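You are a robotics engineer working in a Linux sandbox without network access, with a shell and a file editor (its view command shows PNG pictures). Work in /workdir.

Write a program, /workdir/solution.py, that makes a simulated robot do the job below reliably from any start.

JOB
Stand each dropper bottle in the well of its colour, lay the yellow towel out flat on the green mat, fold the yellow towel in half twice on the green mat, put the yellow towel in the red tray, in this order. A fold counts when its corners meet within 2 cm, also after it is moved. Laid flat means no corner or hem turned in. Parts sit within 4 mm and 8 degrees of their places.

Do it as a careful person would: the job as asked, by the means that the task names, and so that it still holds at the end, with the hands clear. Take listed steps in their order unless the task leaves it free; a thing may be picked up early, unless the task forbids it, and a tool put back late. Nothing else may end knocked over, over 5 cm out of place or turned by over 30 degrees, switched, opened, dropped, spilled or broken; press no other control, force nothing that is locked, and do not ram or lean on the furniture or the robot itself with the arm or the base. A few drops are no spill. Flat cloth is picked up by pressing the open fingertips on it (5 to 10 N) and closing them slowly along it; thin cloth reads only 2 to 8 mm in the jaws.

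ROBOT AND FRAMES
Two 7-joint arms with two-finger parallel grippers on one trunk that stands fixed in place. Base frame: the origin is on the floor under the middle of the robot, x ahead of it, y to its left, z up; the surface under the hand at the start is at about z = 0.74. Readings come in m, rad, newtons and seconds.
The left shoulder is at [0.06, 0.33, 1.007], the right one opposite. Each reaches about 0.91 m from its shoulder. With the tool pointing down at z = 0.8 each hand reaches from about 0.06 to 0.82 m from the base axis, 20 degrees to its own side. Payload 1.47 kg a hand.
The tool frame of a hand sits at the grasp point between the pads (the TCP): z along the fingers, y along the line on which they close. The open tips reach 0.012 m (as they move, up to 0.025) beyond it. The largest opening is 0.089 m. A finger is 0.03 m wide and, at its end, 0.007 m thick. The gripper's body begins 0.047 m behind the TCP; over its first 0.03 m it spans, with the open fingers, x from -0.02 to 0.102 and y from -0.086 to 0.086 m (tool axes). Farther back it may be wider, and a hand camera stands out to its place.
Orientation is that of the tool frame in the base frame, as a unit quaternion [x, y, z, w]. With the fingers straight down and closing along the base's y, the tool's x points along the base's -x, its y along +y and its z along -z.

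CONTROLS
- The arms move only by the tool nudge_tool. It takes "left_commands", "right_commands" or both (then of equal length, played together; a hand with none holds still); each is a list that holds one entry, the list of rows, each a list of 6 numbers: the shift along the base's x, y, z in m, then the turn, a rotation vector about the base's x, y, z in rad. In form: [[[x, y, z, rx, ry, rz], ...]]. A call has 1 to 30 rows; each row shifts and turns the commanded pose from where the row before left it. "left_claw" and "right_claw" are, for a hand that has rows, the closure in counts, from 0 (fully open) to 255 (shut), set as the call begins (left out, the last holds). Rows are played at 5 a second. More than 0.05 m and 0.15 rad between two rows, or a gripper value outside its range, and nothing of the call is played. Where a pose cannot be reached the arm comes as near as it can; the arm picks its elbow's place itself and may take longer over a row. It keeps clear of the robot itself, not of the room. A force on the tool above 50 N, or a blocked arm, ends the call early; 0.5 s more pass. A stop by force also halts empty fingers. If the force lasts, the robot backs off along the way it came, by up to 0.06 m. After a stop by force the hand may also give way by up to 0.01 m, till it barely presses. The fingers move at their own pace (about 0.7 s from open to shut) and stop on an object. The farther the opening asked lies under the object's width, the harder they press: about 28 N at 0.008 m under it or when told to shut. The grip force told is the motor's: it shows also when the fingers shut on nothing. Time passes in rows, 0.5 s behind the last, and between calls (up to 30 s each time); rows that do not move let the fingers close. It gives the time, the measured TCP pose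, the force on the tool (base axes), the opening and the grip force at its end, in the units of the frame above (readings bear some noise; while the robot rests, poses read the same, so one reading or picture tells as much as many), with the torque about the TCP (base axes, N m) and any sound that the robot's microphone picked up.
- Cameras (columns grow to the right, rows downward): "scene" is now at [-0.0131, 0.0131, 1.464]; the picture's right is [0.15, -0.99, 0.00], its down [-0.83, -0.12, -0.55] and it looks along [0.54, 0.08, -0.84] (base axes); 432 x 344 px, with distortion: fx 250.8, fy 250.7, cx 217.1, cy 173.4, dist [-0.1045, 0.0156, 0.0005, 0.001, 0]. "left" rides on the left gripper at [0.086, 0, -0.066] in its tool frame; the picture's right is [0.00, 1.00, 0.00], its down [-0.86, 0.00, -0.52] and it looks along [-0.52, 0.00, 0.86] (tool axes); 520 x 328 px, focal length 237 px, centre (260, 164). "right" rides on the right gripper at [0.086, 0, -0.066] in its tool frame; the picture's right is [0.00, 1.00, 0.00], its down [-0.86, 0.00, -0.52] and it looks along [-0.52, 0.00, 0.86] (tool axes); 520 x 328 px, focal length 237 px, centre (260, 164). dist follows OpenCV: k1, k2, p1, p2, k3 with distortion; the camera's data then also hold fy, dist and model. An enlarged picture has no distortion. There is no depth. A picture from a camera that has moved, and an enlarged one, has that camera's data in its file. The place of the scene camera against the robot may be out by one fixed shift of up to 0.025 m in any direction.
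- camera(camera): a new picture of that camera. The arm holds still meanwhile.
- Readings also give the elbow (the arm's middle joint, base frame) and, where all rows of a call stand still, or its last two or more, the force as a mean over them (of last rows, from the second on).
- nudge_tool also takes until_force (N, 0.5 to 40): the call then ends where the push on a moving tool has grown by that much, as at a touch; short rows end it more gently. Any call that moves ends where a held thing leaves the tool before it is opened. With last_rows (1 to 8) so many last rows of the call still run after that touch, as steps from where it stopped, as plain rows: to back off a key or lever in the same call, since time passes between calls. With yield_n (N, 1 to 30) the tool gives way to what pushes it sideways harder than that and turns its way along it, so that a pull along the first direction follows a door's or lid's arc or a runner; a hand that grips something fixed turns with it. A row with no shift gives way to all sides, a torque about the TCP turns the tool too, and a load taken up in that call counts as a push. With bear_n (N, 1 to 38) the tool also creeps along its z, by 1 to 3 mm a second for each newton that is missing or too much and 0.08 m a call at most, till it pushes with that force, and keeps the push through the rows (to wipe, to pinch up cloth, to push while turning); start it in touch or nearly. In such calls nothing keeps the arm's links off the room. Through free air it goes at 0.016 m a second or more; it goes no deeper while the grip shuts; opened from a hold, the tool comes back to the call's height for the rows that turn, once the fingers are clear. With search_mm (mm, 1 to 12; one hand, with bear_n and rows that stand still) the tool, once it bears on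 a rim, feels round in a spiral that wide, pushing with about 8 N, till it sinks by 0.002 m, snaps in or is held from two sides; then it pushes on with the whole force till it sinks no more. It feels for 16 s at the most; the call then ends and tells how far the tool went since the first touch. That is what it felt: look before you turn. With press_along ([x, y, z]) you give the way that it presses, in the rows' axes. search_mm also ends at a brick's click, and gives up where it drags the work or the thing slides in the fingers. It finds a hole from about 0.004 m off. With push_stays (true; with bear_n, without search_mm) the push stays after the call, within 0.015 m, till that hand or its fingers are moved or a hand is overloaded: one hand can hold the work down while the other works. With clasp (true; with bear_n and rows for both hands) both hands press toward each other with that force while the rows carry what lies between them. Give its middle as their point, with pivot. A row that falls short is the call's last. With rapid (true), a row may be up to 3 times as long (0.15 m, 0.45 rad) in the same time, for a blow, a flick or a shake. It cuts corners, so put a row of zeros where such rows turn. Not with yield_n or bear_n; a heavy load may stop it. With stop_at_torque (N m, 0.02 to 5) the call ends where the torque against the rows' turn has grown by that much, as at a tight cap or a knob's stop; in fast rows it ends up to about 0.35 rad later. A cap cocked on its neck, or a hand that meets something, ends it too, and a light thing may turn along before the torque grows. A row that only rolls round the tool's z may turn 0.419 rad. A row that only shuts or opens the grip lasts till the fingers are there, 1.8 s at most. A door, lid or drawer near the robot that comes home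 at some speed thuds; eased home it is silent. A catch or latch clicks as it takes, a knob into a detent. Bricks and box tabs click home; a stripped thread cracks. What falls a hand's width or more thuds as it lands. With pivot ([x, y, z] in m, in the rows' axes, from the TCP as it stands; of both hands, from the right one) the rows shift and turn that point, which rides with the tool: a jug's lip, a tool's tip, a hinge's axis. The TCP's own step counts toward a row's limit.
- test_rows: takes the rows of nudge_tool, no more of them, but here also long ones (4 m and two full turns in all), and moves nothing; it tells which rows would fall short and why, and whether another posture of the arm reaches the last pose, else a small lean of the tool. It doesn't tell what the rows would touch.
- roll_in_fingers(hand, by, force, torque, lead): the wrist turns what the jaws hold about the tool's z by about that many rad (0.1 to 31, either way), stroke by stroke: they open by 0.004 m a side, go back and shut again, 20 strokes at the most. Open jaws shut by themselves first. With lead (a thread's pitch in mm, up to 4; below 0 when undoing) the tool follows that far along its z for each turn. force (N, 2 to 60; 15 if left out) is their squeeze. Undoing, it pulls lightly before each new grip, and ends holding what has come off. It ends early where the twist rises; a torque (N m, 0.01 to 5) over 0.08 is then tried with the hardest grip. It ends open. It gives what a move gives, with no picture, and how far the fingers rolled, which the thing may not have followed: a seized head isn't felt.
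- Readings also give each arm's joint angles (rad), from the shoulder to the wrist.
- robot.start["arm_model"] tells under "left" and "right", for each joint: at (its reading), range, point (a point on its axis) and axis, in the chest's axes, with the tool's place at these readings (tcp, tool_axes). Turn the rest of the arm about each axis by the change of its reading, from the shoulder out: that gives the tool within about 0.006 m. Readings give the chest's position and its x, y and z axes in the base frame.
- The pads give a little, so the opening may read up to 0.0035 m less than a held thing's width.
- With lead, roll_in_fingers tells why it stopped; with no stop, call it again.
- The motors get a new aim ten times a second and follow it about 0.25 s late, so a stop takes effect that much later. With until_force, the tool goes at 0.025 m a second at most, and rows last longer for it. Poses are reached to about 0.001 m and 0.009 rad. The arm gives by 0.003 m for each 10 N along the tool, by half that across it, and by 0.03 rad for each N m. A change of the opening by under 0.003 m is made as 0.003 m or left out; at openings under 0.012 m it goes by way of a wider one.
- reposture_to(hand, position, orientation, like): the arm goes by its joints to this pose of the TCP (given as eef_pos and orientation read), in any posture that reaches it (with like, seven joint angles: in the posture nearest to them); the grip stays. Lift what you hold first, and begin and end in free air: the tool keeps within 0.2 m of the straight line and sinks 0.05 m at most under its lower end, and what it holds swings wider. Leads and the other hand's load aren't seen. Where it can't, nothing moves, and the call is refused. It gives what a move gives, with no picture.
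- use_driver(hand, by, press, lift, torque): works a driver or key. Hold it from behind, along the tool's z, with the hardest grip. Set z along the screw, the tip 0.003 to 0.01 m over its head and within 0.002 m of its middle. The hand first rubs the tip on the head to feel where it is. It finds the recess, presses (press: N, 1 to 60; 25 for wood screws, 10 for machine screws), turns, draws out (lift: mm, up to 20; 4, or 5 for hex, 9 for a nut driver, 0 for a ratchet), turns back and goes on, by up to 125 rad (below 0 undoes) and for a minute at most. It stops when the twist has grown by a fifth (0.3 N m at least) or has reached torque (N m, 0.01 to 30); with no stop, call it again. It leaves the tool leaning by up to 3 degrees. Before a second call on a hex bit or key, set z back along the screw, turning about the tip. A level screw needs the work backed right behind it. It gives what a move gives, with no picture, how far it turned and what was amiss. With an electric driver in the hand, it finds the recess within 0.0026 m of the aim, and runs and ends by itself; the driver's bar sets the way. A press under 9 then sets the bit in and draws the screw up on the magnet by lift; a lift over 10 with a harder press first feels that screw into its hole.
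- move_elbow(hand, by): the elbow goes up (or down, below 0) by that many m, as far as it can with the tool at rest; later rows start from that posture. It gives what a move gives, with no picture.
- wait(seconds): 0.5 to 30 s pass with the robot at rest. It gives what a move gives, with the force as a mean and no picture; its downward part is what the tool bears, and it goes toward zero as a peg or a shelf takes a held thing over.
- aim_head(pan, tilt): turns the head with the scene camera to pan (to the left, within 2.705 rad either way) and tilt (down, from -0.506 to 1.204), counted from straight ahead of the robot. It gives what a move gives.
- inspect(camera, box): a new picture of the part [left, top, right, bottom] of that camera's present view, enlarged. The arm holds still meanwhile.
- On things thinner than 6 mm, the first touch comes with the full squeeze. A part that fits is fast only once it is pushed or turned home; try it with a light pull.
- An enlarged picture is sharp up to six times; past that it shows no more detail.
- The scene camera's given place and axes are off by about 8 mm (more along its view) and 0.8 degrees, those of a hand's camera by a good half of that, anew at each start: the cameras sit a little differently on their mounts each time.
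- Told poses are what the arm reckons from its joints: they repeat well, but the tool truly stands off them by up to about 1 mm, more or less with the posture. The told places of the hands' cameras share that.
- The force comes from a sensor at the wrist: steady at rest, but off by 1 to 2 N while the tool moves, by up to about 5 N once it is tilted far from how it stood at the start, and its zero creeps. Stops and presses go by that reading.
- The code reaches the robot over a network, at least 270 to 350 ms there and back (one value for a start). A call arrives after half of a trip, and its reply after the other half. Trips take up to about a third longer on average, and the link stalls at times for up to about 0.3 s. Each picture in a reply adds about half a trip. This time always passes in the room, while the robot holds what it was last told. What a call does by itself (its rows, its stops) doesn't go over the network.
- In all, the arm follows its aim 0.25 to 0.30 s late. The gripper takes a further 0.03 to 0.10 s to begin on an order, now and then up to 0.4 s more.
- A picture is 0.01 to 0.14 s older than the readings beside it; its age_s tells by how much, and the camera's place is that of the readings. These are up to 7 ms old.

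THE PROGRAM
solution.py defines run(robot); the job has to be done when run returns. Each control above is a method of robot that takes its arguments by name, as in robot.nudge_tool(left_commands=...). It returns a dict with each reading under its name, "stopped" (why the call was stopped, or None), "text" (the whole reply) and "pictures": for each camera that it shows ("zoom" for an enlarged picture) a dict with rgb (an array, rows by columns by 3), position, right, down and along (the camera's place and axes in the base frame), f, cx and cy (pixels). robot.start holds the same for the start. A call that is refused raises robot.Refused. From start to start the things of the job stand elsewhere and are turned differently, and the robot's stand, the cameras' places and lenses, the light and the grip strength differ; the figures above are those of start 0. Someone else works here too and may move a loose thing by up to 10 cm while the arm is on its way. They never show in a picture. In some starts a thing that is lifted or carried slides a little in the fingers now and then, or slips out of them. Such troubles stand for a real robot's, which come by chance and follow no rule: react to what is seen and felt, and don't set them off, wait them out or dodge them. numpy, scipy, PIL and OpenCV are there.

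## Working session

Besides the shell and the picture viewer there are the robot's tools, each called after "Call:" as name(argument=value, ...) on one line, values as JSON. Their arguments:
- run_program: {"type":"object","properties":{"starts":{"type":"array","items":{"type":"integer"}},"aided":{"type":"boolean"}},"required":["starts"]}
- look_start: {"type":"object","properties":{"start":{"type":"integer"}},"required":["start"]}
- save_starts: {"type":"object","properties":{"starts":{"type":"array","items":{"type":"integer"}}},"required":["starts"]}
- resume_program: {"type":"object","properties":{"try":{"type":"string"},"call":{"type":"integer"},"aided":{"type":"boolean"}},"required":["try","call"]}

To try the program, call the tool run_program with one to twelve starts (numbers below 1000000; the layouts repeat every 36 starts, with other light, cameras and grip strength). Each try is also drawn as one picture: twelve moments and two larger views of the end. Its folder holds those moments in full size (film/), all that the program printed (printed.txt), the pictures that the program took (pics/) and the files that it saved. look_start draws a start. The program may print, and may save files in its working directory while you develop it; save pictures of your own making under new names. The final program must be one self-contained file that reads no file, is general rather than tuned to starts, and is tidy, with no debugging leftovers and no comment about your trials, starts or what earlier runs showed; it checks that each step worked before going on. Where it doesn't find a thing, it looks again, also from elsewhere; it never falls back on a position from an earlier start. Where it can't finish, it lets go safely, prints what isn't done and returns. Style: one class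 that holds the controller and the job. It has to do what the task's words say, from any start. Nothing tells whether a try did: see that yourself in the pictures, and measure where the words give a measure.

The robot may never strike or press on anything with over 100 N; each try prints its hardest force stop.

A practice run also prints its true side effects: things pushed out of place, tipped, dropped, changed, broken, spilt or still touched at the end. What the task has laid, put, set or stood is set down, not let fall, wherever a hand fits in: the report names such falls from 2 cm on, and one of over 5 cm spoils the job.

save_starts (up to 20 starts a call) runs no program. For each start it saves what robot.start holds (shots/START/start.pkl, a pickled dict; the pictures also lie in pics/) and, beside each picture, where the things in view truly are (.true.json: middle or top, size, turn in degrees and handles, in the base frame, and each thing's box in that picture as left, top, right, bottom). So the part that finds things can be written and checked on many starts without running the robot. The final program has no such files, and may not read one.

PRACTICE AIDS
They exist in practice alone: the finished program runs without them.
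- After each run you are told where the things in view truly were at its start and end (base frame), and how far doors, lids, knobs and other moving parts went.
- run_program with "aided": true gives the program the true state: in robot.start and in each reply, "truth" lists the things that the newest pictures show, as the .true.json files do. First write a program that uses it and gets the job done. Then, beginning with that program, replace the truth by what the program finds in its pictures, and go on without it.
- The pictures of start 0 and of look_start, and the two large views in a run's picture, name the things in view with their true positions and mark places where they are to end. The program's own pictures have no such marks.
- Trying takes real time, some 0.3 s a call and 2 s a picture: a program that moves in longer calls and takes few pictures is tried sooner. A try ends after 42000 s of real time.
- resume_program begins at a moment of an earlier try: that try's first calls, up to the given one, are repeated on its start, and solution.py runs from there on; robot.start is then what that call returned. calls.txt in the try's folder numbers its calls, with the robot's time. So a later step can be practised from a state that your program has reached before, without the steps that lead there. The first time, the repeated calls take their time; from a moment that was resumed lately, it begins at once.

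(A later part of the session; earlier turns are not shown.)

```bash
cd /workdir && cat src/towel.py; cat dev/dbg.py
```

```text
    # ------------------------------------------------------- seeing the towel

    def on_mat(self, points, margin=0.0):
        return (self.beyond(points, self.mat, self.mat_yaw, self.mat_size / 2) < -margin).all(-1)

    def cloth_mask(self, picture, points):
        """Which points of a raster show the towel."""
        colours = cv2.GaussianBlur(self.sample(picture, points), (3, 3), 0)
        warmth, redness, yellowness = (self.ratio(colours, *pair) for pair in ((RED, BLUE), (RED, GREEN), (GREEN, BLUE)))
        wood = ~self.on_mat(points, -0.01) & (redness > 0.02) & (redness < 0.2) & (yellowness > 0.05)
        if self.wood is None:
            self.wood = np.percentile(yellowness[wood], 35)
        yellow = (yellowness > self.wood + 0.1) & (np.abs(redness - 0.08) < 0.13)
        yellow |= self.on_mat(points, 0.003) & (warmth > self.wood + 0.05)
        if 'stand' in self.boxes:
            yellow &= (self.beyond(points, *self.boxes['stand'][:3]) > 0).any(-1)
        return self.largest(ndimage.binary_opening(ndimage.binary_closing(yellow, iterations=2), iterations=1))

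    def see_towel(self, centre):
        """Looks down on the towel and gives its shape; None if it is not there."""
        self.park('left')
        for _ in range(3):
            if not self.look_at('right', [*centre, self.mat_z], 0.45, (0, 0.3), (0.45, SIGHT, 0.6, 0.8)):
                return None
            picture = self.shoot('right')
            points = self.grid(centre, [0.3, 0.42], 0.001, self.mat_z + 0.002)
            self.wood = None
            mask = self.cloth_mask(picture, points)
            if mask.sum() < 4000:
                return None
            low, high = points[mask].min(0), points[mask].max(0)
            if self.in_sight(picture, points[mask]).all():
                picture = self.enlarge('right', list(product(*zip(low - 0.015, high + 0.015))))
                mask = self.cloth_mask(picture, points)
                break
            centre = (low + high)[:2] / 2
        return self.shape(mask, points[0, 0, :2], picture)

    def shape(self, mask, origin, picture):
        """Mask, outline (anticlockwise, in steps of 1 mm), area and middle of the cloth."""
        contour = max(cv2.findContours(mask.astype(np.uint8), cv2.RETR_EXTERNAL, cv2.CHAIN_APPROX_NONE)[0], key=len)
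        line = ndimage.gaussian_filter1d(contour[:, 0, ::-1].astype(float), 1.5, axis=0, mode='wrap')
        if cv2.contourArea(np.float32(line), True) < 0:
            line = line[::-1]
        run = np.r_[0, np.cumsum(np.linalg.norm(np.diff(line, axis=0), axis=1))]
        line = np.column_stack([np.interp(np.arange(0, run[-1]), run, column) for column in line.T])
        return dict(mask=mask, origin=origin, outline=origin + line / 1000, area=mask.sum() / 1e6,
                    middle=origin + np.argwhere(mask).mean(0) / 1000, picture=picture)

    @staticmethod
    def covers(towel, places):
        cells = np.moveaxis((places - towel['origin']) * 1000, -1, 0)
        return ndimage.map_coordinates(towel['mask'].astype(np.float32), cells, order=1)

    @staticmethod
    def bulge(line):
        """How far a line strays from its chord."""
        chord = line[-1] - line[0]
        return np.abs((line - line[0]) @ [chord[1], -chord[0]]).max() / (np.linalg.norm(chord) + 1e-9)

    def tips(self, towel):
        """The points of the outline that jut out, each rated for being a true corner."""
        line = towel['outline']

        def angles(span):
            ahead, behind = (np.roll(line, k, 0) - line for k in (-span, span))
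            return (self.heading(behind.T) - self.heading(ahead.T)) % (2 * np.pi)

        near, far = angles(8), angles(22)
        blend = near + far
        found = []
        for k in np.flatnonzero((blend == ndimage.minimum_filter1d(blend, 41, mode='wrap')) & (far < 2.5)):
            ahead, behind = (line[(k + sign * np.arange(3, 45)) % len(line)] for sign in (1, -1))
            crooked = self.bulge(ahead) + self.bulge(behind)
            odd = (max(far[k] - 1.65, (1.5 - far[k]) / 3, 0) / 0.35) ** 2 + (max(near[k] - 1.85, 0) / 0.35) ** 2
            inward = self.heading(self.unit(ahead[22] - line[k]) + self.unit(behind[22] - line[k]))
            found.append(dict(index=k, place=line[k], inward=inward, angle=far[k],
                              rating=1 / (1 + odd + (crooked / 0.008) ** 2)))
        return found

    # ----------------------------------------------------- handling the towel

    def pinch_pose(self, place, yaw, tilt, opening):
        """The tool pose whose finger tips rest on the mat either side of a place."""
        pose = self.frame([*place, self.mat_z], yaw, tilt)
        return self.moved(pose, pose[:3, :3] @ [0.015 * np.sign(tilt), 0, -self.tip_reach(opening)])

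    def pinches(self, towel, tip, best_swing):
        """Tool poses that pinch the cloth close to a tip with both fingers on it, and their costs."""
        offsets, pad = np.linspace(-0.02, 0.02, 21), np.linspace(-0.015, 0.015, 11)
        options = []
        for swing in (-1, 0, 1):
            closing = tip['inward'] + swing * min(tip['angle'], 1.7) / 2
            along, across = self.towards(closing), self.towards(closing + np.pi / 2)
            places = tip['place'] + PINCH_INSET * along + offsets[:, None] * across
            cover = np.min([self.covers(towel, places[:, None] + pad[:, None] * across + side * (PINCH / 2 + 0.004) * along).mean(1)
                            for side in (-1, 1)], 0)
            best = np.argmax(np.minimum(cover, 0.9) - 8 * np.abs(offsets))
            for flip, tilt in product((1, -1), (0, -0.25, 0.25, -0.5, 0.5)):
                options.append((self.pinch_pose(places[best], closing + flip * np.pi / 2, tilt, PINCH),
                                6 * max(0.7 - cover[best], 0) + (1.5 + 3 * (towel['area'] > 0.06)) * (swing != best_swing) + 1.5 * abs(tilt)))
        return options

    def load(self, hand, free):
        """The upward force on the finger tips, and how far off their middle it acts along the tool's y."""
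        pose, force = self.pose(hand), self.force(hand) - free[hand + '_ft_force']
        torque = np.subtract(self.state[hand + '_ft_torque'], free[hand + '_ft_torque'])
        torque -= np.cross(self.tip_reach(self.width(hand)) * pose[:3, 2], force)
        return force[2], torque @ np.cross(pose[:3, 1], UP) / max(force[2], 1.0)

    def press(self, hands, force):
        """Presses the open finger tips down from just above, rolling the hands till both fingers bear."""
        free, rolls = self.state, dict.fromkeys(hands, 0.0)
        self.stay(hands, 9, bear_n=force, press_along=[0, 0, -1])
        for _ in range(6):
            rows, ready = {hand: np.zeros((3, 6)) for hand in hands}, True
            for hand in hands:
                load, offset = self.load(hand, free)
                self.watch_load(hand, load, offset)
                if load < 0.6 * force:
                    ready = False
                elif abs(offset) > 0.33 * self.width(hand):
                    grow = 1.6 if rolls[hand] * offset > 0 else 0.5
                    rolls[hand] = np.sign(offset) * min(grow * abs(rolls[hand]) or 0.02, 0.06)
                    rows[hand][0, 3:] = rolls[hand] * np.cross(self.pose(hand)[:3, 1], UP)
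                    ready = False
            if ready or not self.play(rows, bear_n=force, press_along=[0, 0, -1]):
                break

    def pinch(self, grips, tries=2):
        """Presses the open finger tips on the cloth and shuts them; True if all hands hold it."""
        for attempt in range(tries):
            opening = PINCH + 0.014 * attempt
            if not self.move({hand: [self.moved(grip, 0.022 * UP)] for hand, grip in grips.items()},
                             speed=0.15, settle=2, opening=opening):
                return False
            self.press(grips, 10)
            for opening in (opening / 2, 0):
                self.stay(grips, 2, opening=opening, bear_n=10, press_along=[0, 0, -1])
            self.watch_pinch(grips)
            grips = {hand: grip for hand, grip in grips.items() if self.width(hand) < 0.0015}
            if not grips:
                return True
            self.shift(grips, 0.03 * UP)
        return False

    def holds_cloth(self, hands):
        return all(self.width(hand) > 0.0008 for hand in hands)

    def work_finger(self, outs, openings, force, free=None):
        """Changes the opening under pressure while the finger away from each hand's out stays put.

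        Given the readings in free air, it also rolls the hands so that both fingers keep bearing.
        """
        for opening in openings:
            rows = {}
            for hand, out in outs.items():
                pose, width = self.pose(hand), self.width(hand)
                closing = self.unit(pose[:2, 1])
                rows[hand] = np.array([[*(closing * np.sign(closing @ out) * (opening - width) / 2),
                                        self.tip_reach(opening) - self.tip_reach(width), 0, 0, 0]])
                if free and width > 0.02:
                    load, offset = self.load(hand, free)
                    self.watch_load(hand, load, offset * np.sign(closing @ out))
                    rows[hand][0, 3:] = 0.03 * np.clip(offset / width, -0.5, 0.5) * np.cross(pose[:3, 1], UP)
            self.play(rows, opening=opening, bear_n=force, press_along=[0, 0, -1])

    def let_go(self, outs, free, draw=0.02):
        """Presses the pinched cloth down, draws the pinch out flat towards outs and lifts the fingers off."""
        self.stay(outs, 4, bear_n=6, press_along=[0, 0, -1])
        self.work_finger(outs, np.linspace(0.016, 0.086, 6), 6, free)
        self.play({hand: [[*(draw / 4 * out), 0, 0, 0, 0]] * 4 for hand, out in outs.items()}, bear_n=5, press_along=[0, 0, -1])
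        self.watch_pinch(outs)
        self.leave({hand: [self.moved(self.pose(hand), 0.04 * UP)] for hand in outs})
        self.rise(outs, 0.14)

    def give_up(self, hands):
        """Lowers whatever cloth the hands still hold onto the mat, lets go of it and clears them away."""
        holding = [hand for hand in hands if 0.0008 < self.width(hand) < 0.02]
        lifted = [hand for hand in holding if self.pose(hand)[2, 3] > self.mat_z + 0.07]
        if len(lifted) == 1:
            for hand in set(hands) - set(lifted):
                self.stay([hand], 2, opening=PINCH)
                self.park(hand)
        if lifted:
            heights = {hand: self.pose(hand)[2, 3] - self.mat_z - 0.025 for hand in lifted}
            self.move({hand: [self.held_at(hand, self.pose(hand), self.mat + [0, SIDE[hand] * aside], height)
                              for aside, height in ((0.1 * len(lifted) - 0.1, heights[hand]), (0.11, 0.015))]
                       for hand in lifted}, speed=0.15)
        self.stay(hands, 2, opening=PINCH)
        self.leave({hand: [self.moved(self.pose(hand), 0.03 * UP)] for hand in hands})
        self.rise(hands)

    def stroke(self, strokes, force=6):
        """Presses shut finger tips on the cloth and slides them; strokes gives each hand's place and shift."""
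        choices = {}
        for hand, (place, shift) in strokes.items():
            aims = list(product(np.radians(np.arange(-90, 91, 30)), (0, 0.3, 0.55, 0.8)))
            poses = [self.pinch_pose(place, yaw, tilt, 0) for yaw, tilt in aims]
            choices[hand] = ([[self.moved(pose, 0.07 * UP), pose, self.moved(pose, [*shift, 0])] for pose in poses],
                             [0.1 * abs(yaw) + tilt for yaw, tilt in aims])
        plan = self.plan(choices)
        if plan is None or not self.enter(plan, 0):
            return False
        self.move({hand: [self.moved(plan[hand]['path'][1], 0.012 * UP)] for hand in plan}, speed=0.15, settle=1)
        self.stay(plan, 7, bear_n=force, press_along=[0, 0, -1])
        count = int(max(np.linalg.norm(shift) for _, shift in strokes.values()) / 0.008) + 1
        self.play({hand: [[*np.divide(shift, count), 0, 0, 0, 0]] * count for hand, (_, shift) in strokes.items()},
                  bear_n=force, press_along=[0, 0, -1])
        self.watch('stroked')
        self.leave({hand: [self.moved(self.pose(hand), 0.07 * UP)] for hand in plan}, 0.15)
        return True

    def held_at(self, hand, grip, place, height, turn=0.0):
        """The pose that takes the finger tips of a grip to a place, turned about the upright."""
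        pose = self.moved(grip, turn=turn * UP, to=[*place, self.mat_z + height + 0.025])
        for _ in range(2):
            pose = self.in_reach(hand, pose)
            lowest = 0.025 * pose[:3, 2] - [0, 0, 0.015 * abs(pose[2, 0])]
            pose[:3, 3] = np.array([*place, self.mat_z + height]) - lowest
        return pose

    def trail(self, towel, tip):
        """Lifts the towel by one tip and draws it out across the mat."""
        way, lane = np.array([0, -1.0]), self.mat - [0.03, 0]
        ideal = self.wrapped(self.heading(-way) - tip['inward'])
        paths, costs = [], []
        for (grip, cost), turn in product(self.pinches(towel, tip, 0), (ideal, ideal / 2, 0.0)):
            paths.append([self.moved(grip, 0.09 * UP), grip, self.held_at('right', grip, grip[:2, 3], 0.2),
                          self.held_at('right', grip, lane - 0.13 * way, 0.34, turn / 2),
                          self.held_at('right', grip, lane + 0.06 * way, 0.07, turn),
                          self.held_at('right', grip, lane + 0.13 * way, 0.008, turn)])
            costs.append(cost + 0.5 * abs(turn - ideal))
        plan = self.plan({'right': (paths, costs)})
        if plan is None:
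            return False
        path = plan['right']['path']
        if (self.enter(plan, PINCH) and self.pinch({'right': path[1]}) and self.move({'right': path[2:4]}, settle=2)
                and self.holds_cloth(plan)):
            self.move({'right': path[4:]})
        self.give_up(plan)
        return True

    def spread_plan(self, towel, pair):
        """Plans to lift two tips (left hand's first), stretch them and draw the towel down along x.

        The towel trails towards way, which is 1 for away from the robot. The hands land going backwards,
        so that the hem below them points outwards.
        """
        span = pair[0]['place'] - pair[1]['place']
        way = np.sign((towel['middle'] - pair[0]['place']) @ [span[1], -span[0]])
        centre = np.clip(0.63, self.mat[0] - 0.05, self.mat[0] - 0.02) if way > 0 else np.clip(self.mat[0] + 0.02, 0.5, 0.66)
        start = min(0.23, 0.86 - centre) if way > 0 else 0.23
        narrow, wide = np.clip(np.linalg.norm(span) / 2 - 0.015, 0.075, 0.17), TOWEL_SIDE / 2 - 0.013
        choices = {}
        for hand, tip in zip(HANDS, pair):
            side = SIDE[hand]
            turn = self.wrapped(self.heading([way, -side]) - tip['inward'])
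            grips, costs = zip(*self.pinches(towel, tip, way * side))
            choices[hand] = ([[self.moved(grip, 0.07 * UP), grip, self.held_at(hand, grip, grip[:2, 3], 0.1)] + [
                self.held_at(hand, grip, [centre + along * way, self.mat[1] + side * aside], height, turn)
                for along, aside, height in ((0.08, narrow, 0.29), (start, wide, 0.28), (start - 0.05, wide, 0.23),
                                             (0.03, wide, 0.09), (-0.066, wide, 0.027),
                                             (-0.07 + self.back, wide, 0.014), (-0.066 + self.back, wide, 0.004))]
                              for grip in grips], costs)
        return self.plan(choices), way

    def spread(self, plan, way):
        """Carries out a spread_plan; gives how far apart the hands got, or None if the cloth got away."""
        paths = {hand: plan[hand]['path'] for hand in HANDS}
        if (self.enter(plan, PINCH) and self.pinch({hand: paths[hand][1] for hand in HANDS})
                and self.move({hand: paths[hand][2:3] for hand in HANDS}, speed=0.15) and self.holds_cloth(HANDS)
                and self.move({hand: paths[hand][3:4] for hand in HANDS}, speed=0.2, settle=2)):
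            self.move({hand: [self.moved(self.pose(hand), [0, self.mat[1] + limit - self.pose(hand)[1, 3], 0])]
                       for hand, limit in zip(HANDS, (0.18, -0.18))}, speed=0.025, until_force=2.5)
            self.watch('taut')
            tips = {hand: (self.pose(hand) @ [0, 0, 0.02, 1])[1] for hand in HANDS}
            apart, wide = min(tips['left'] - tips['right'] - 0.005, TOWEL_SIDE), TOWEL_SIDE / 2 - 0.013
            paths = {hand: [self.moved(pose, [0, SIDE[hand] * (apart / 2 - wide), 0]) for pose in paths[hand]] for hand in HANDS}
            if (self.holds_cloth(HANDS) and self.move({hand: paths[hand][4:6] for hand in HANDS}, speed=0.2)
                    and self.move({hand: paths[hand][6:8] for hand in HANDS}, speed=0.15)):
                free = self.state
                self.watch_hands('dragged')
                self.move({hand: paths[hand][8:] for hand in HANDS}, speed=0.05)
                self.watch_hands('landed')
                self.let_go(dict.fromkeys(HANDS, np.array([-way, 0])), free)
                return apart
        self.give_up(HANDS)
        return None

    def pairs(self, towel, used):
        """Pairs of tips, the likeliest to be neighbouring corners first; those just used come late."""
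        line, rated = towel['outline'], []
        for a, b in combinations(self.tips(towel), 2):
            apart = np.linalg.norm(a['place'] - b['place'])
            arcs = (line[a['index']:b['index'] + 1], np.r_[line[b['index']:], line[:a['index'] + 1]])
            crooked = min(self.bulge(arc) for arc in arcs)
            score = (0.15 + a['rating']) * (0.15 + b['rating']) * (0.5 + 0.5 / (1 + (crooked / 0.03) ** 2))
            score *= np.interp(apart, [0.07, 0.09, 0.27, 0.31, 0.33], [0, 0.5, 1, 1, 0.25])
            for places, tip in product(used, (a, b)):
                if np.linalg.norm(places - tip['place'], axis=1).min() < 0.06:
                    score *= 0.6 if towel['area'] < 0.06 else 0.3
            if score > 0:
                rated.append((score, a, b))
        return sorted(rated, key=lambda entry: -entry[0])

    def open_out(self, towel, used):
        """One go at opening the towel out; gives the places of the tips that it has been held by."""
        for _, a, b in self.pairs(towel, used)[:4]:
            plans = [(plan, way) for plan, way in (self.spread_plan(towel, pair) for pair in ((a, b), (b, a))) if plan]
            if plans:
                plan, way = min(plans, key=lambda entry: sum(option['cost'] for option in entry[0].values()))
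                self.watch_pair(a, b, way)
                if self.spread(plan, way) is None:
                    return used + [np.array([a['place'], b['place']])]
                return [np.array([self.pose(hand)[:2, 3] + [-0.05 * way, 0.013 * SIDE[hand]] for hand in HANDS])]
        for tip in sorted(self.tips(towel), key=lambda tip: -tip['rating']):
            self.watch_pair(tip, tip, 0)
            if self.trail(towel, tip):
                break
        return []

    # --------------------------------------------------------------- the tray

    def find_tray(self):
        """Finds the red tray with the right hand's camera."""
        centres = [] if self.tray is None else [self.tray]
        for centre in centres + list(self.mat + np.array([(0.2, -0.3), (-0.05, -0.4), (0.3, -0.05)])):
            if not self.look_at('right', [*centre, self.table_z], 0.4, (0, -0.4, 0.4), (SIGHT, 0.55, 0.8, 1.0)):
                continue
            picture, points = self.shoot('right'), self.grid(centre, 0.35, 0.002, self.table_z + TRAY_HEIGHT)
            colours = self.sample(picture, points)
            red = (self.ratio(colours, RED, GREEN) > 0.27) & (np.abs(self.ratio(colours, GREEN, BLUE)) < 0.25)
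            red = self.largest(ndimage.binary_opening(red, iterations=1))
            if red.any():
                middle, sides, yaw = self.rectangle(points[red])
                if np.abs(sides - TRAY_SIDE).max() < 0.035:
                    self.tray, self.tray_yaw = middle, yaw
                    self.boxes['tray'] = (middle, yaw, TRAY_SIDE / 2, TRAY_HEIGHT + 0.02)
                    return True
        return False

    def in_tray(self, points, margin=0.0):
        return (self.beyond(points, self.tray, self.tray_yaw, TRAY_SIDE / 2) < -margin).all(-1)
import time, pickle, traceback
def which(robot): return min(STARTS,key=lambda k:np.abs(np.array(STARTS[k])-robot.start['left_eef_pos'][:2]).sum())
class Dbg(Job):
    def __init__(s, robot):
        s.T={}; s.n=0; s.t0=time.time(); s.npic=0
        for k,v in MODEL.items(): robot.start.setdefault(k,v)
        s.note(robot.start)
        Job.__init__(s,robot)
    def note(s,o):
        for t in o.get('truth',[]) or []: s.T.setdefault(t['name'],{}).update(t)
    def log(s,m):
        with open('log.txt','a') as f: f.write(str(m)+'\n')
    def call(s,control,**kw):
        s.n+=1
        try: o=Job.call(s,control,**kw)
        except s.robot.Refused as e: s.log(f'   ({s.n} {control}) REFUSED {str(e)[:200]}'); raise
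        s.note(o)
        if control in ('nudge_tool','reposture_to','move_elbow'):
            with open('joints.txt','a') as f: f.write(repr((s.n,control,o['left_joint angles'],o['right_joint angles'],o['left_eef_pos'],o['left_orientation'],round(float(s.elbow_room(s.balls('left',s.joints('left')[None]))[0]),3),len((kw.get('left_commands') or [[]])[0]),kw.get('like')))+'\n')
        extra=[l[:130] for l in o['text'].split('\n') if not l.startswith(('time:','left_','right_','chest','head pan','left joints','right joints','taken','hardest press','stops so far')) and 'as much as was asked' not in l]
        if extra and control!='inspect': s.log(f"   ({s.n} {control}) "+' / '.join(extra))
        return o
    def say(s,msg,hands=()):
        out=f"[{s.n} t={s.state['time']:.0f} r={time.time()-s.t0:.0f}] {msg}"
        for k in hands: out+=f" | {k[0]} {s.state[k+'_eef_pos']} F{s.state[k+'_ft_force']} w{s.state[k+'_width']}"
        s.log(out)
    def truth(s):
        t=s.T.get('yellow towel')
        if t: s.log(f"    towel {t['own_corners']} open {t['lies_open']} top {t['top_z']} "+str({k:v for k,v in t.items() if k not in ('name','centre','own_corners','lies_open','top_z','corners','box')} or ''))
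        return t and np.array(t['own_corners'])
    def keep(s,name,**data):
        s.npic+=1
        for k,v in data.items():
            if isinstance(v,dict) and 'tones' in v: data[k]={a:b for a,b in v.items() if a!='tones'}
            if isinstance(v,dict) and 'picture' in v: data[k]=dict(v,picture={a:b for a,b in v['picture'].items() if a!='tones'})
        pickle.dump(dict(data,truth={k:dict(v) for k,v in s.T.items()},mount=s.mount,mat=s.mat,n=s.n,state={k:v for k,v in s.state.items() if k not in ('pictures','truth')}),open(f'd{s.npic:03d}_{name}.pkl','wb'))
    def plan(s,choices):
        t=time.process_time(); p=Job.plan(s,choices)
        if p is None: s.log(f'   plan FAILED {[(h,len(c[0])) for h,c in choices.items()]} best '+str({h:[round(float(o["cost"]),1) for o in s.rate(h,*choices[h])[:2]] for h in choices}))
        elif max(o['cost'] for o in p.values())>3 or time.process_time()-t>4: s.log('   plan '+str({h:(int(o['index']),round(float(o['cost']),2),bool(o['by_joints'])) for h,o in p.items()})+f' cpu {time.process_time()-t:.1f}')
        return p
    def fake_survey(s):
        m=np.array(s.T['green mat']['top']); s.mat=m[:2]; s.wall_y=m[1]+0.475
        s.boxes=[(np.array([m[0]+0.05,m[1]+0.19,0.7]),np.array([m[0]+0.19,m[1]+0.36,0.85])),(np.array([m[0]-0.22,m[1]+0.19,0.7]),np.array([m[0]+0.19,m[1]+0.45,0.82]))]
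def run(robot):
    b=X(robot)
    try: b.go()
    except Exception: b.log(traceback.format_exc()); print(traceback.format_exc()[-600:])
def _watch(s,name):
    s.say(name+''.join(f" | {k[0]} {np.round(s.state[k+'_eef_pos'],3).tolist()} F{s.state[k+'_ft_force']} w{s.state[k+'_width']}" for k in HANDS))
Dbg.watch=_watch
def _see(s,c):
    t=Job.see_towel(s,c); s.say('seen '+(f"area {t['area']:.4f}" if t else 'NONE')); s.truth()
    if t: s.keep('towel',towel=t,geo=(s.mat,s.mat_size,s.mat_yaw,s.mat_z,s.wall_y))
    return t
Dbg.see_towel=_see
Dbg.loads=''
def _wl(s,hand,load,off): s.loads+=f' {hand[0]}{load:.0f}/{off*1000:.0f}'
Dbg.watch_load=_wl
def _wp(s,grips): s.say('pinch'+s.loads+' => '+str({h[0]:s.width(h) for h in grips})); s.loads=''
Dbg.watch_pinch=_wp
def _wpair(s,a,b,way):
    C=np.array(s.T['yellow towel']['own_corners'])[:,:2] if 'yellow towel' in s.T else np.zeros((4,2)); nm=lambda t:('abcd'[np.linalg.norm(C-t['place'],axis=1).argmin()],round(1000*float(np.linalg.norm(C-t['place'],axis=1).min())))
    s.say(f"pair {nm(a)} {nm(b)} apart {np.linalg.norm(a['place']-b['place']):.3f} way {way}"); s.keep('marks',marks=[a['place'],b['place']])
Dbg.watch_pair=_wpair
def _adopt(s,geo,mount):
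    s.mat,s.mat_size,s.mat_yaw,s.mat_z,s.wall_y=[np.array(g) if isinstance(g,list) else g for g in geo]; s.mount={h:np.array(m) for h,m in mount.items()}; m=s.mat; s.table_z=s.mat_z-0.002
    s.boxes={'stand':(m+[-0.015,0.33],0.,np.array([0.205,0.14]),0.09)}; s.front_x=m[0]-0.228
Dbg.adopt=_adopt

def _wh(s,name):
    s.watch(name)
    if s.careful:
        h=min(HANDS,key=lambda h:SIDE[h]*s.pose(h)[1,0]); s.keep(name,pic=s.shoot(h))
Dbg.watch_hands=_wh; Dbg.careful=False; Dbg.back=0.04
Dbg.watch_well=lambda s,r,u: s.log(f'     well contrast {r:.2f} unlike {np.round(np.sort(u)[:3],2)}')
Dbg.watch_filled=lambda s,w,r,m: s.log(f'     filled {w} {r:.2f} own {m[w]:.2f} best {m.argmin()}')
```

```bash
cd /workdir && for k in 0 9 17 24; do echo == $k; grep -v "plan \|dragged\|survey\|tray" runs/027_start$k/log.txt | sed -e 's/ F\[[^]]*\]//g' -e 's/| l \[[^]]*\]//' -e 's/| r \[[^]]*\]//' -e 's/towel \[\[.*\]\] //' | cut -c1-150 | grep -v "landed\|stroked"; done
```

```text
== 0
[34 t=64 r=173] seen area 0.0146
    open 0.18 top 0.813 
[35 t=67 r=182] pair ('a', 6) ('c', 82) apart 0.217 way -1.0
[45 t=94 r=560] pinch l9/26 r8/-28 l9/18 r9/-27 l10/1 r9/-23 l10/1 r11/-0 => {'l': 0.0084, 'r': 0.0072}
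[48 t=102 r=691] taut  w0.003  w0.0034
[59 t=120 r=980] pinch l5/174 r0/-82 l6/117 r-0/200 l7/81 r1/413 l8/55 r2/169 => {'l': 0.087, 'r': 0.0878}
[66 t=130 r=1020] seen area 0.0222
    open 0.25 top 0.78 
[67 t=134 r=1030] pair ('d', 0) ('c', 1) apart 0.246 way 1.0
[73 t=155 r=1215] pinch l9/14 r9/-12 => {'l': 0.0023, 'r': 0.003}
[76 t=161 r=1295] taut  w0.0023  w0.003
[88 t=183 r=1596] pinch l3/-4 r2/-51 l4/-2 r3/3 l7/11 r3/-11 l4/2 r3/-7 => {'l': 0.0863, 'r': 0.0863}
[95 t=194 r=1641] seen area 0.0427
    open 0.49 top 0.788 
[96 t=198 r=1654] pair ('b', 2) ('c', 1) apart 0.283 way -1.0
[104 t=223 r=1801] pinch l14/0 r10/16 => {'l': 0.0072, 'r': 0.0023}
[107 t=230 r=1883] taut  w0.0023  w0.0023
[118 t=250 r=2120] pinch l2/30 r6/2 l5/-22 r6/4 l5/-6 r5/-8 l6/-5 r4/-18 => {'l': 0.084, 'r': 0.0863}
[127 t=262 r=2167] seen area 0.0802
    open 0.9 top 0.772 
[128 t=266 r=2178] pair ('a', 1) ('d', 0) apart 0.291 way 1.0
[134 t=286 r=2311] pinch l8/14 r8/-14 => {'l': 0.0027, 'r': 0.0065}
[137 t=292 r=2375] taut  w0.0027  w0.0023
[150 t=314 r=2598] pinch l4/9 r-0/6 l5/4 r2/6 l4/-15 r2/-41 l4/-6 r3/-57 => {'l': 0.0866, 'r': 0.0863}
[157 t=324 r=2637] seen area 0.0750
    open 0.85 top 0.775 
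[164 t=343 r=2729] F1 True
[171 t=352 r=2760] seen area 0.0859
    open 0.98 top 0.759 
[172 t=357 r=2771] pair ('b', 2) ('c', 1) apart 0.296 way -1.0
[182 t=379 r=2902] pinch l10/30 r11/23 l10/29 r10/-3 l10/-2 r10/-5 => {'l': 0.0076, 'r': 0.0023}
[185 t=386 r=2983] taut  w0.0027  w0.0023
[198 t=409 r=3226] pinch l6/4 r6/-13 l5/7 r4/-23 l6/-22 r5/-10 l5/-7 r5/-15 => {'l': 0.087, 'r': 0.0866}
[207 t=420 r=3266] seen area 0.0829
    open 0.94 top 0.763 
[214 t=440 r=3350] F1 True
[219 t=446 r=3370] seen area 0.0879
    open 0.99 top 0.749 
[220 t=450 r=3384] pair ('a', 1) ('d', 1) apart 0.295 way 1.0
   (227 nudge_tool) stopped in row 2 (left hand): the force on the tool passed its limit at 66 N (the readings are from after the stop); the commanded
[227 t=468 r=3473] pinch l11/14 r10/4 => {'l': 0.0023, 'r': 0.0103}
[230 t=475 r=3531] taut  w0.0023  w0.0103
[243 t=497 r=3762] pinch l6/-10 r2/-6 l5/-6 r4/5 l4/-8 r4/-4 l3/-41 r5/-12 => {'l': 0.087, 'r': 0.0863}
[250 t=508 r=3806] seen area 0.0827
    open 0.93 top 0.762 
[257 t=527 r=3889] F1 True
[264 t=536 r=3916] seen area 0.0874
    open 0.99 top 0.749 
== 9
[35 t=63 r=172] seen area 0.0170
    open 0.2 top 0.811 
[36 t=66 r=182] pair ('a', 3) ('c', 81) apart 0.226 way -1.0
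[47 t=92 r=450] pinch l10/27 r8/20 l9/19 r11/17 l10/3 r8/23 l10/4 r10/-13 => {'l': 0.0095, 'r': 0.0049}
[50 t=100 r=588] taut  w0.0023  w0.004
[61 t=120 r=885] pinch l5/-16 r7/-18 l7/-15 r4/-23 l4/-35 r4/-26 l3/2 r4/-1 => {'l': 0.0864, 'r': 0.0871}
[68 t=129 r=933] seen area 0.0292
    open 0.34 top 0.782 
[69 t=134 r=946] pair ('d', 2) ('a', 19) apart 0.216 way 1.0
[77 t=159 r=1126] pinch l8/-13 r9/-22 l10/-11 r10/-2 => {'l': 0.0023, 'r': 0.0043}
[80 t=166 r=1225] taut  w0.0023  w0.0032
[91 t=186 r=1478] pinch l4/4 r4/13 l4/-8 r5/-18 l4/-12 r6/4 l7/1 r4/10 => {'l': 0.0848, 'r': 0.0868}
   (92 nudge_tool) stopped in row 3 (left hand): the held thing left the tool; the commanded pose is now the measured one
   (94 nudge_tool) the left forearm leant on something, up to 29 N / stopped in row 2 (left hand): the arm was blocked (forearm on something outside);
[100 t=203 r=1540] seen area 0.0519
    open 0.59 top 0.77 
[101 t=207 r=1552] pair ('c', 2) ('d', 2) apart 0.275 way 1.0
[108 t=225 r=1656] pinch l11/-8 r10/-5 => {'l': 0.0029, 'r': 0.0023}
[111 t=233 r=1746] taut  w0.002  w0.0023
[122 t=252 r=1989] pinch l6/-12 r3/-3 l6/-12 r4/-21 l4/-26 r4/8 l4/-3 r4/-9 => {'l': 0.0868, 'r': 0.0868}
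[129 t=263 r=2039] seen area 0.0828
    open 0.94 top 0.757 
[130 t=267 r=2051] pair ('a', 2) ('b', 3) apart 0.290 way -1.0
[137 t=291 r=2214] pinch l11/15 r10/-14 => {'l': 0.0052, 'r': 0.0052}
[140 t=297 r=2293] taut  w0.0023  w0.0023
[153 t=318 r=2540] pinch l5/-10 r4/-1 l4/4 r6/-3 l5/10 r5/-7 l5/-16 r4/-2 => {'l': 0.0848, 'r': 0.0868}
   (154 nudge_tool) stopped in row 3 (left hand): the held thing left the tool; the commanded pose is now the measured one
[164 t=333 r=2592] seen area 0.0842
    open 0.96 top 0.761 
[171 t=352 r=2680] F1 True
[176 t=358 r=2700] seen area 0.0879
    open 0.99 top 0.752 
[177 t=361 r=2711] pair ('d', 1) ('c', 0) apart 0.294 way 1.0
[184 t=384 r=2864] pinch l10/7 r8/-7 => {'l': 0.002, 'r': 0.0043}
[187 t=390 r=2935] taut  w0.002  w0.0023
[200 t=410 r=3165] pinch l6/0 r4/8 l4/-1 r4/2 l5/-11 r4/-23 l4/-13 r5/-18 => {'l': 0.0864, 'r': 0.0868}
[207 t=420 r=3202] seen area 0.0823
    open 0.94 top 0.758 
[214 t=440 r=3300] F1 True
[221 t=449 r=3332] seen area 0.0878
    open 1.0 top 0.75 
[222 t=454 r=3344] pair ('a', 3) ('b', 2) apart 0.290 way -1.0
[233 t=481 r=3533] pinch l10/25 r10/28 l10/26 r10/17 l10/-4 r8/-18 l10/-4 r10/8 => {'l': 0.0043, 'r': 0.0036}
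[236 t=488 r=3598] taut  w0.0023  w0.0029
[249 t=508 r=3805] pinch l6/-10 r5/2 l5/-9 r4/9 l4/-15 r5/-17 l4/11 r6/-5 => {'l': 0.0871, 'r': 0.0868}
[259 t=521 r=3850] seen area 0.0857
    open 0.97 top 0.76 
[266 t=541 r=3931] F1 True
[271 t=546 r=3949] seen area 0.0885
    open 1.0 top 0.75 
== 17
[38 t=68 r=196] seen area 0.0191
    open 0.22 top 0.777 
[39 t=71 r=204] pair ('c', 83) ('d', 19) apart 0.179 way 1.0
[48 t=93 r=404] pinch l8/21 r8/36 l9/15 r10/27 l10/13 r10/11 => {'l': 0.0095, 'r': 0.0075}
[51 t=102 r=547] taut  w0.0082  w0.0048
[62 t=123 r=851] pinch l4/-20 r1/76 l6/-8 r0/44 l5/0 r2/-16 l5/-6 r4/-38 => {'l': 0.0867, 'r': 0.0864}
[69 t=133 r=897] seen area 0.0213
    open 0.25 top 0.79 
[70 t=137 r=910] pair ('b', 3) ('c', 42) apart 0.201 way -1.0
[79 t=163 r=1149] pinch l9/1 r9/26 l10/1 r9/18 l10/-1 r10/1 => {'l': 0.0068, 'r': 0.0031}
[82 t=173 r=1284] taut  w0.0037  w0.0027
[93 t=194 r=1545] pinch l5/-18 r5/3 l5/-25 r5/-15 l4/-21 r5/-29 l4/-26 r4/-3 => {'l': 0.087, 'r': 0.0864}
[101 t=208 r=1605] seen area 0.0393
    open 0.45 top 0.776 
[102 t=212 r=1617] pair ('a', 2) ('b', 4) apart 0.291 way 1.0
[110 t=240 r=1831] pinch l10/6 r10/-18 l10/8 r9/11 => {'l': 0.0048, 'r': 0.0085}
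[113 t=245 r=1905] taut  w0.0024  w0.0037
[124 t=266 r=2196] pinch l0/30 r3/-7 l1/40 r3/8 l4/-28 r3/-2 l4/-21 r3/-15 => {'l': 0.0867, 'r': 0.0864}
[131 t=276 r=2241] seen area 0.0721
    open 0.82 top 0.774 
[132 t=280 r=2253] pair ('d', 4) ('c', 1) apart 0.297 way -1.0
[140 t=302 r=2413] pinch l10/7 r11/-17 l10/10 r9/6 => {'l': 0.0109, 'r': 0.0051}
[143 t=308 r=2475] taut  w0.0109  w0.0024
[156 t=331 r=2717] pinch l6/-4 r6/-6 l4/-4 r5/1 l4/3 r4/-6 l4/-7 r5/-6 => {'l': 0.0864, 'r': 0.086}
[164 t=345 r=2771] seen area 0.0864
    open 0.99 top 0.753 
[165 t=350 r=2784] pair ('a', 1) ('b', 3) apart 0.292 way 1.0
[172 t=374 r=2924] pinch l11/11 r11/12 => {'l': 0.0027, 'r': 0.0099}
[175 t=381 r=3001] taut  w0.0024  w0.0095
[188 t=402 r=3223] pinch l0/77 r3/-9 l0/38 r5/2 l3/-20 r5/-8 l4/-22 r6/3 => {'l': 0.087, 'r': 0.0867}
[196 t=413 r=3261] seen area 0.0789
    open 0.9 top 0.767 
[203 t=434 r=3345] F1 True
[210 t=444 r=3392] seen area 0.0886
    open 1.0 top 0.748 
[211 t=448 r=3404] pair ('a', 1) ('d', 3) apart 0.294 way 1.0
[218 t=472 r=3542] pinch l10/-7 r9/-5 => {'l': 0.0024, 'r': 0.0037}
[221 t=479 r=3626] taut  w0.0024  w0.0024
[234 t=502 r=3862] pinch l4/8 r6/-6 l5/0 r5/2 l5/-3 r5/-6 l5/9 r4/19 => {'l': 0.0867, 'r': 0.0864}
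[242 t=512 r=3896] seen area 0.0819
    open 0.92 top 0.763 
[249 t=530 r=3964] F1 True
[256 t=541 r=3997] seen area 0.0875
    open 0.99 top 0.75 
== 24
[36 t=65 r=188] seen area 0.0193
    open 0.23 top 0.785 
[37 t=68 r=199] pair ('a', 3) ('c', 74) apart 0.211 way -1.0
   (47 nudge_tool) stopped in row 3 (right hand): the arm was blocked; the commanded pose is now the measured one
   (49 nudge_tool) stopped in row 1 (right hand): the force on the tool passed its limit at 62 N (the readings are from after the stop); the commande
[49 t=98 r=470] pinch l8/21 r6/15 l11/10 r5/7 l10/10 r4/-2 l11/9 r2/-16 => {'l': 0.0052, 'r': 0.0108}
   (50 nudge_tool) right hand out of reach, approached as far as the arm can: row 1 (row 1: the arm can't take that pose from this posture; short by 
   (52 nudge_tool) right hand out of reach, approached as far as the arm can: row 1 (row 1: the arm can't take that pose from this posture; short by 
   (53 nudge_tool) right hand out of reach, approached as far as the arm can: row 1 (row 1: the arm can't take that pose from this posture; short by 
[59 t=114 r=627] seen area 0.0198
    open 0.24 top 0.8 
[60 t=118 r=638] pair ('c', 80) ('d', 3) apart 0.196 way 1.0
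[71 t=152 r=993] pinch l9/11 r11/29 l9/23 r12/15 l10/-4 r9/24 l10/-4 r10/-11 => {'l': 0.0084, 'r': 0.0048}
[74 t=160 r=1120] taut  w0.0028  w0.0024
[85 t=180 r=1387] pinch l0/-4 r4/-13 l1/-2 r4/5 l3/-8 r4/-3 l3/19 r6/-11 => {'l': 0.086, 'r': 0.0868}
[93 t=192 r=1431] seen area 0.0534
    open 0.61 top 0.787 
[95 t=197 r=1445] pair ('d', 2) ('a', 1) apart 0.291 way -1.0
[103 t=221 r=1613] pinch l10/16 r10/20 l8/14 r11/2 => {'l': 0.0072, 'r': 0.0028}
[106 t=228 r=1691] taut  w0.0024  w0.0028
[117 t=248 r=1919] pinch l4/34 r4/6 l7/-26 r6/-2 l4/20 r5/-16 l6/-8 r6/-9 => {'l': 0.0872, 'r': 0.0868}
[126 t=262 r=1973] seen area 0.0856
    open 0.97 top 0.749 
[127 t=267 r=1987] pair ('c', 2) ('b', 2) apart 0.291 way 1.0
[134 t=290 r=2154] pinch l7/8 r11/6 => {'l': 0.0024, 'r': 0.0056}
[137 t=297 r=2233] taut  w0.0024  w0.0024
[150 t=318 r=2466] pinch l6/-16 r2/27 l4/-13 r4/-1 l4/-24 r4/-23 l4/-3 r4/-7 => {'l': 0.0864, 'r': 0.086}
[158 t=330 r=2509] seen area 0.0772
    open 0.88 top 0.772 
[165 t=350 r=2602] F1 True
[173 t=361 r=2638] seen area 0.0878
    open 1.0 top 0.751 
[174 t=365 r=2651] pair ('d', 1) ('a', 2) apart 0.296 way -1.0
[182 t=385 r=2749] pinch l9/16 r10/-12 => {'l': 0.0112, 'r': 0.01}
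[185 t=391 r=2804] taut  w0.0108  w0.01
[198 t=412 r=3019] pinch l4/2 r6/8 l6/-11 r5/9 l4/17 r6/-22 l5/-16 r4/4 => {'l': 0.0864, 'r': 0.0864}
[208 t=425 r=3068] seen area 0.0810
    open 0.92 top 0.769 
[217 t=445 r=3152] F1 True
[222 t=451 r=3172] seen area 0.0885
    open 1.0 top 0.749 
[223 t=456 r=3189] pair ('c', 2) ('b', 3) apart 0.297 way 1.0
[231 t=479 r=3333] pinch l8/27 r10/-9 l13/1 r10/-8 => {'l': 0.0024, 'r': 0.0028}
[234 t=487 r=3418] taut  w0.0024  w0.0028
[247 t=510 r=3631] pinch l7/-11 r3/5 l5/-14 r4/-10 l4/-43 r4/-3 l3/28 r4/4 => {'l': 0.0864, 'r': 0.0864}
[255 t=523 r=3672] seen area 0.0705
    open 0.81 top 0.772 
[264 t=546 r=3782] F1 True
[271 t=555 r=3812] seen area 0.0790
    open 0.9 top 0.752 
[279 t=575 r=3885] F2 True
[285 t=587 r=3946] F2 True
[292 t=596 r=3974] seen area 0.0768
    open 0.88 top 0.754 
```

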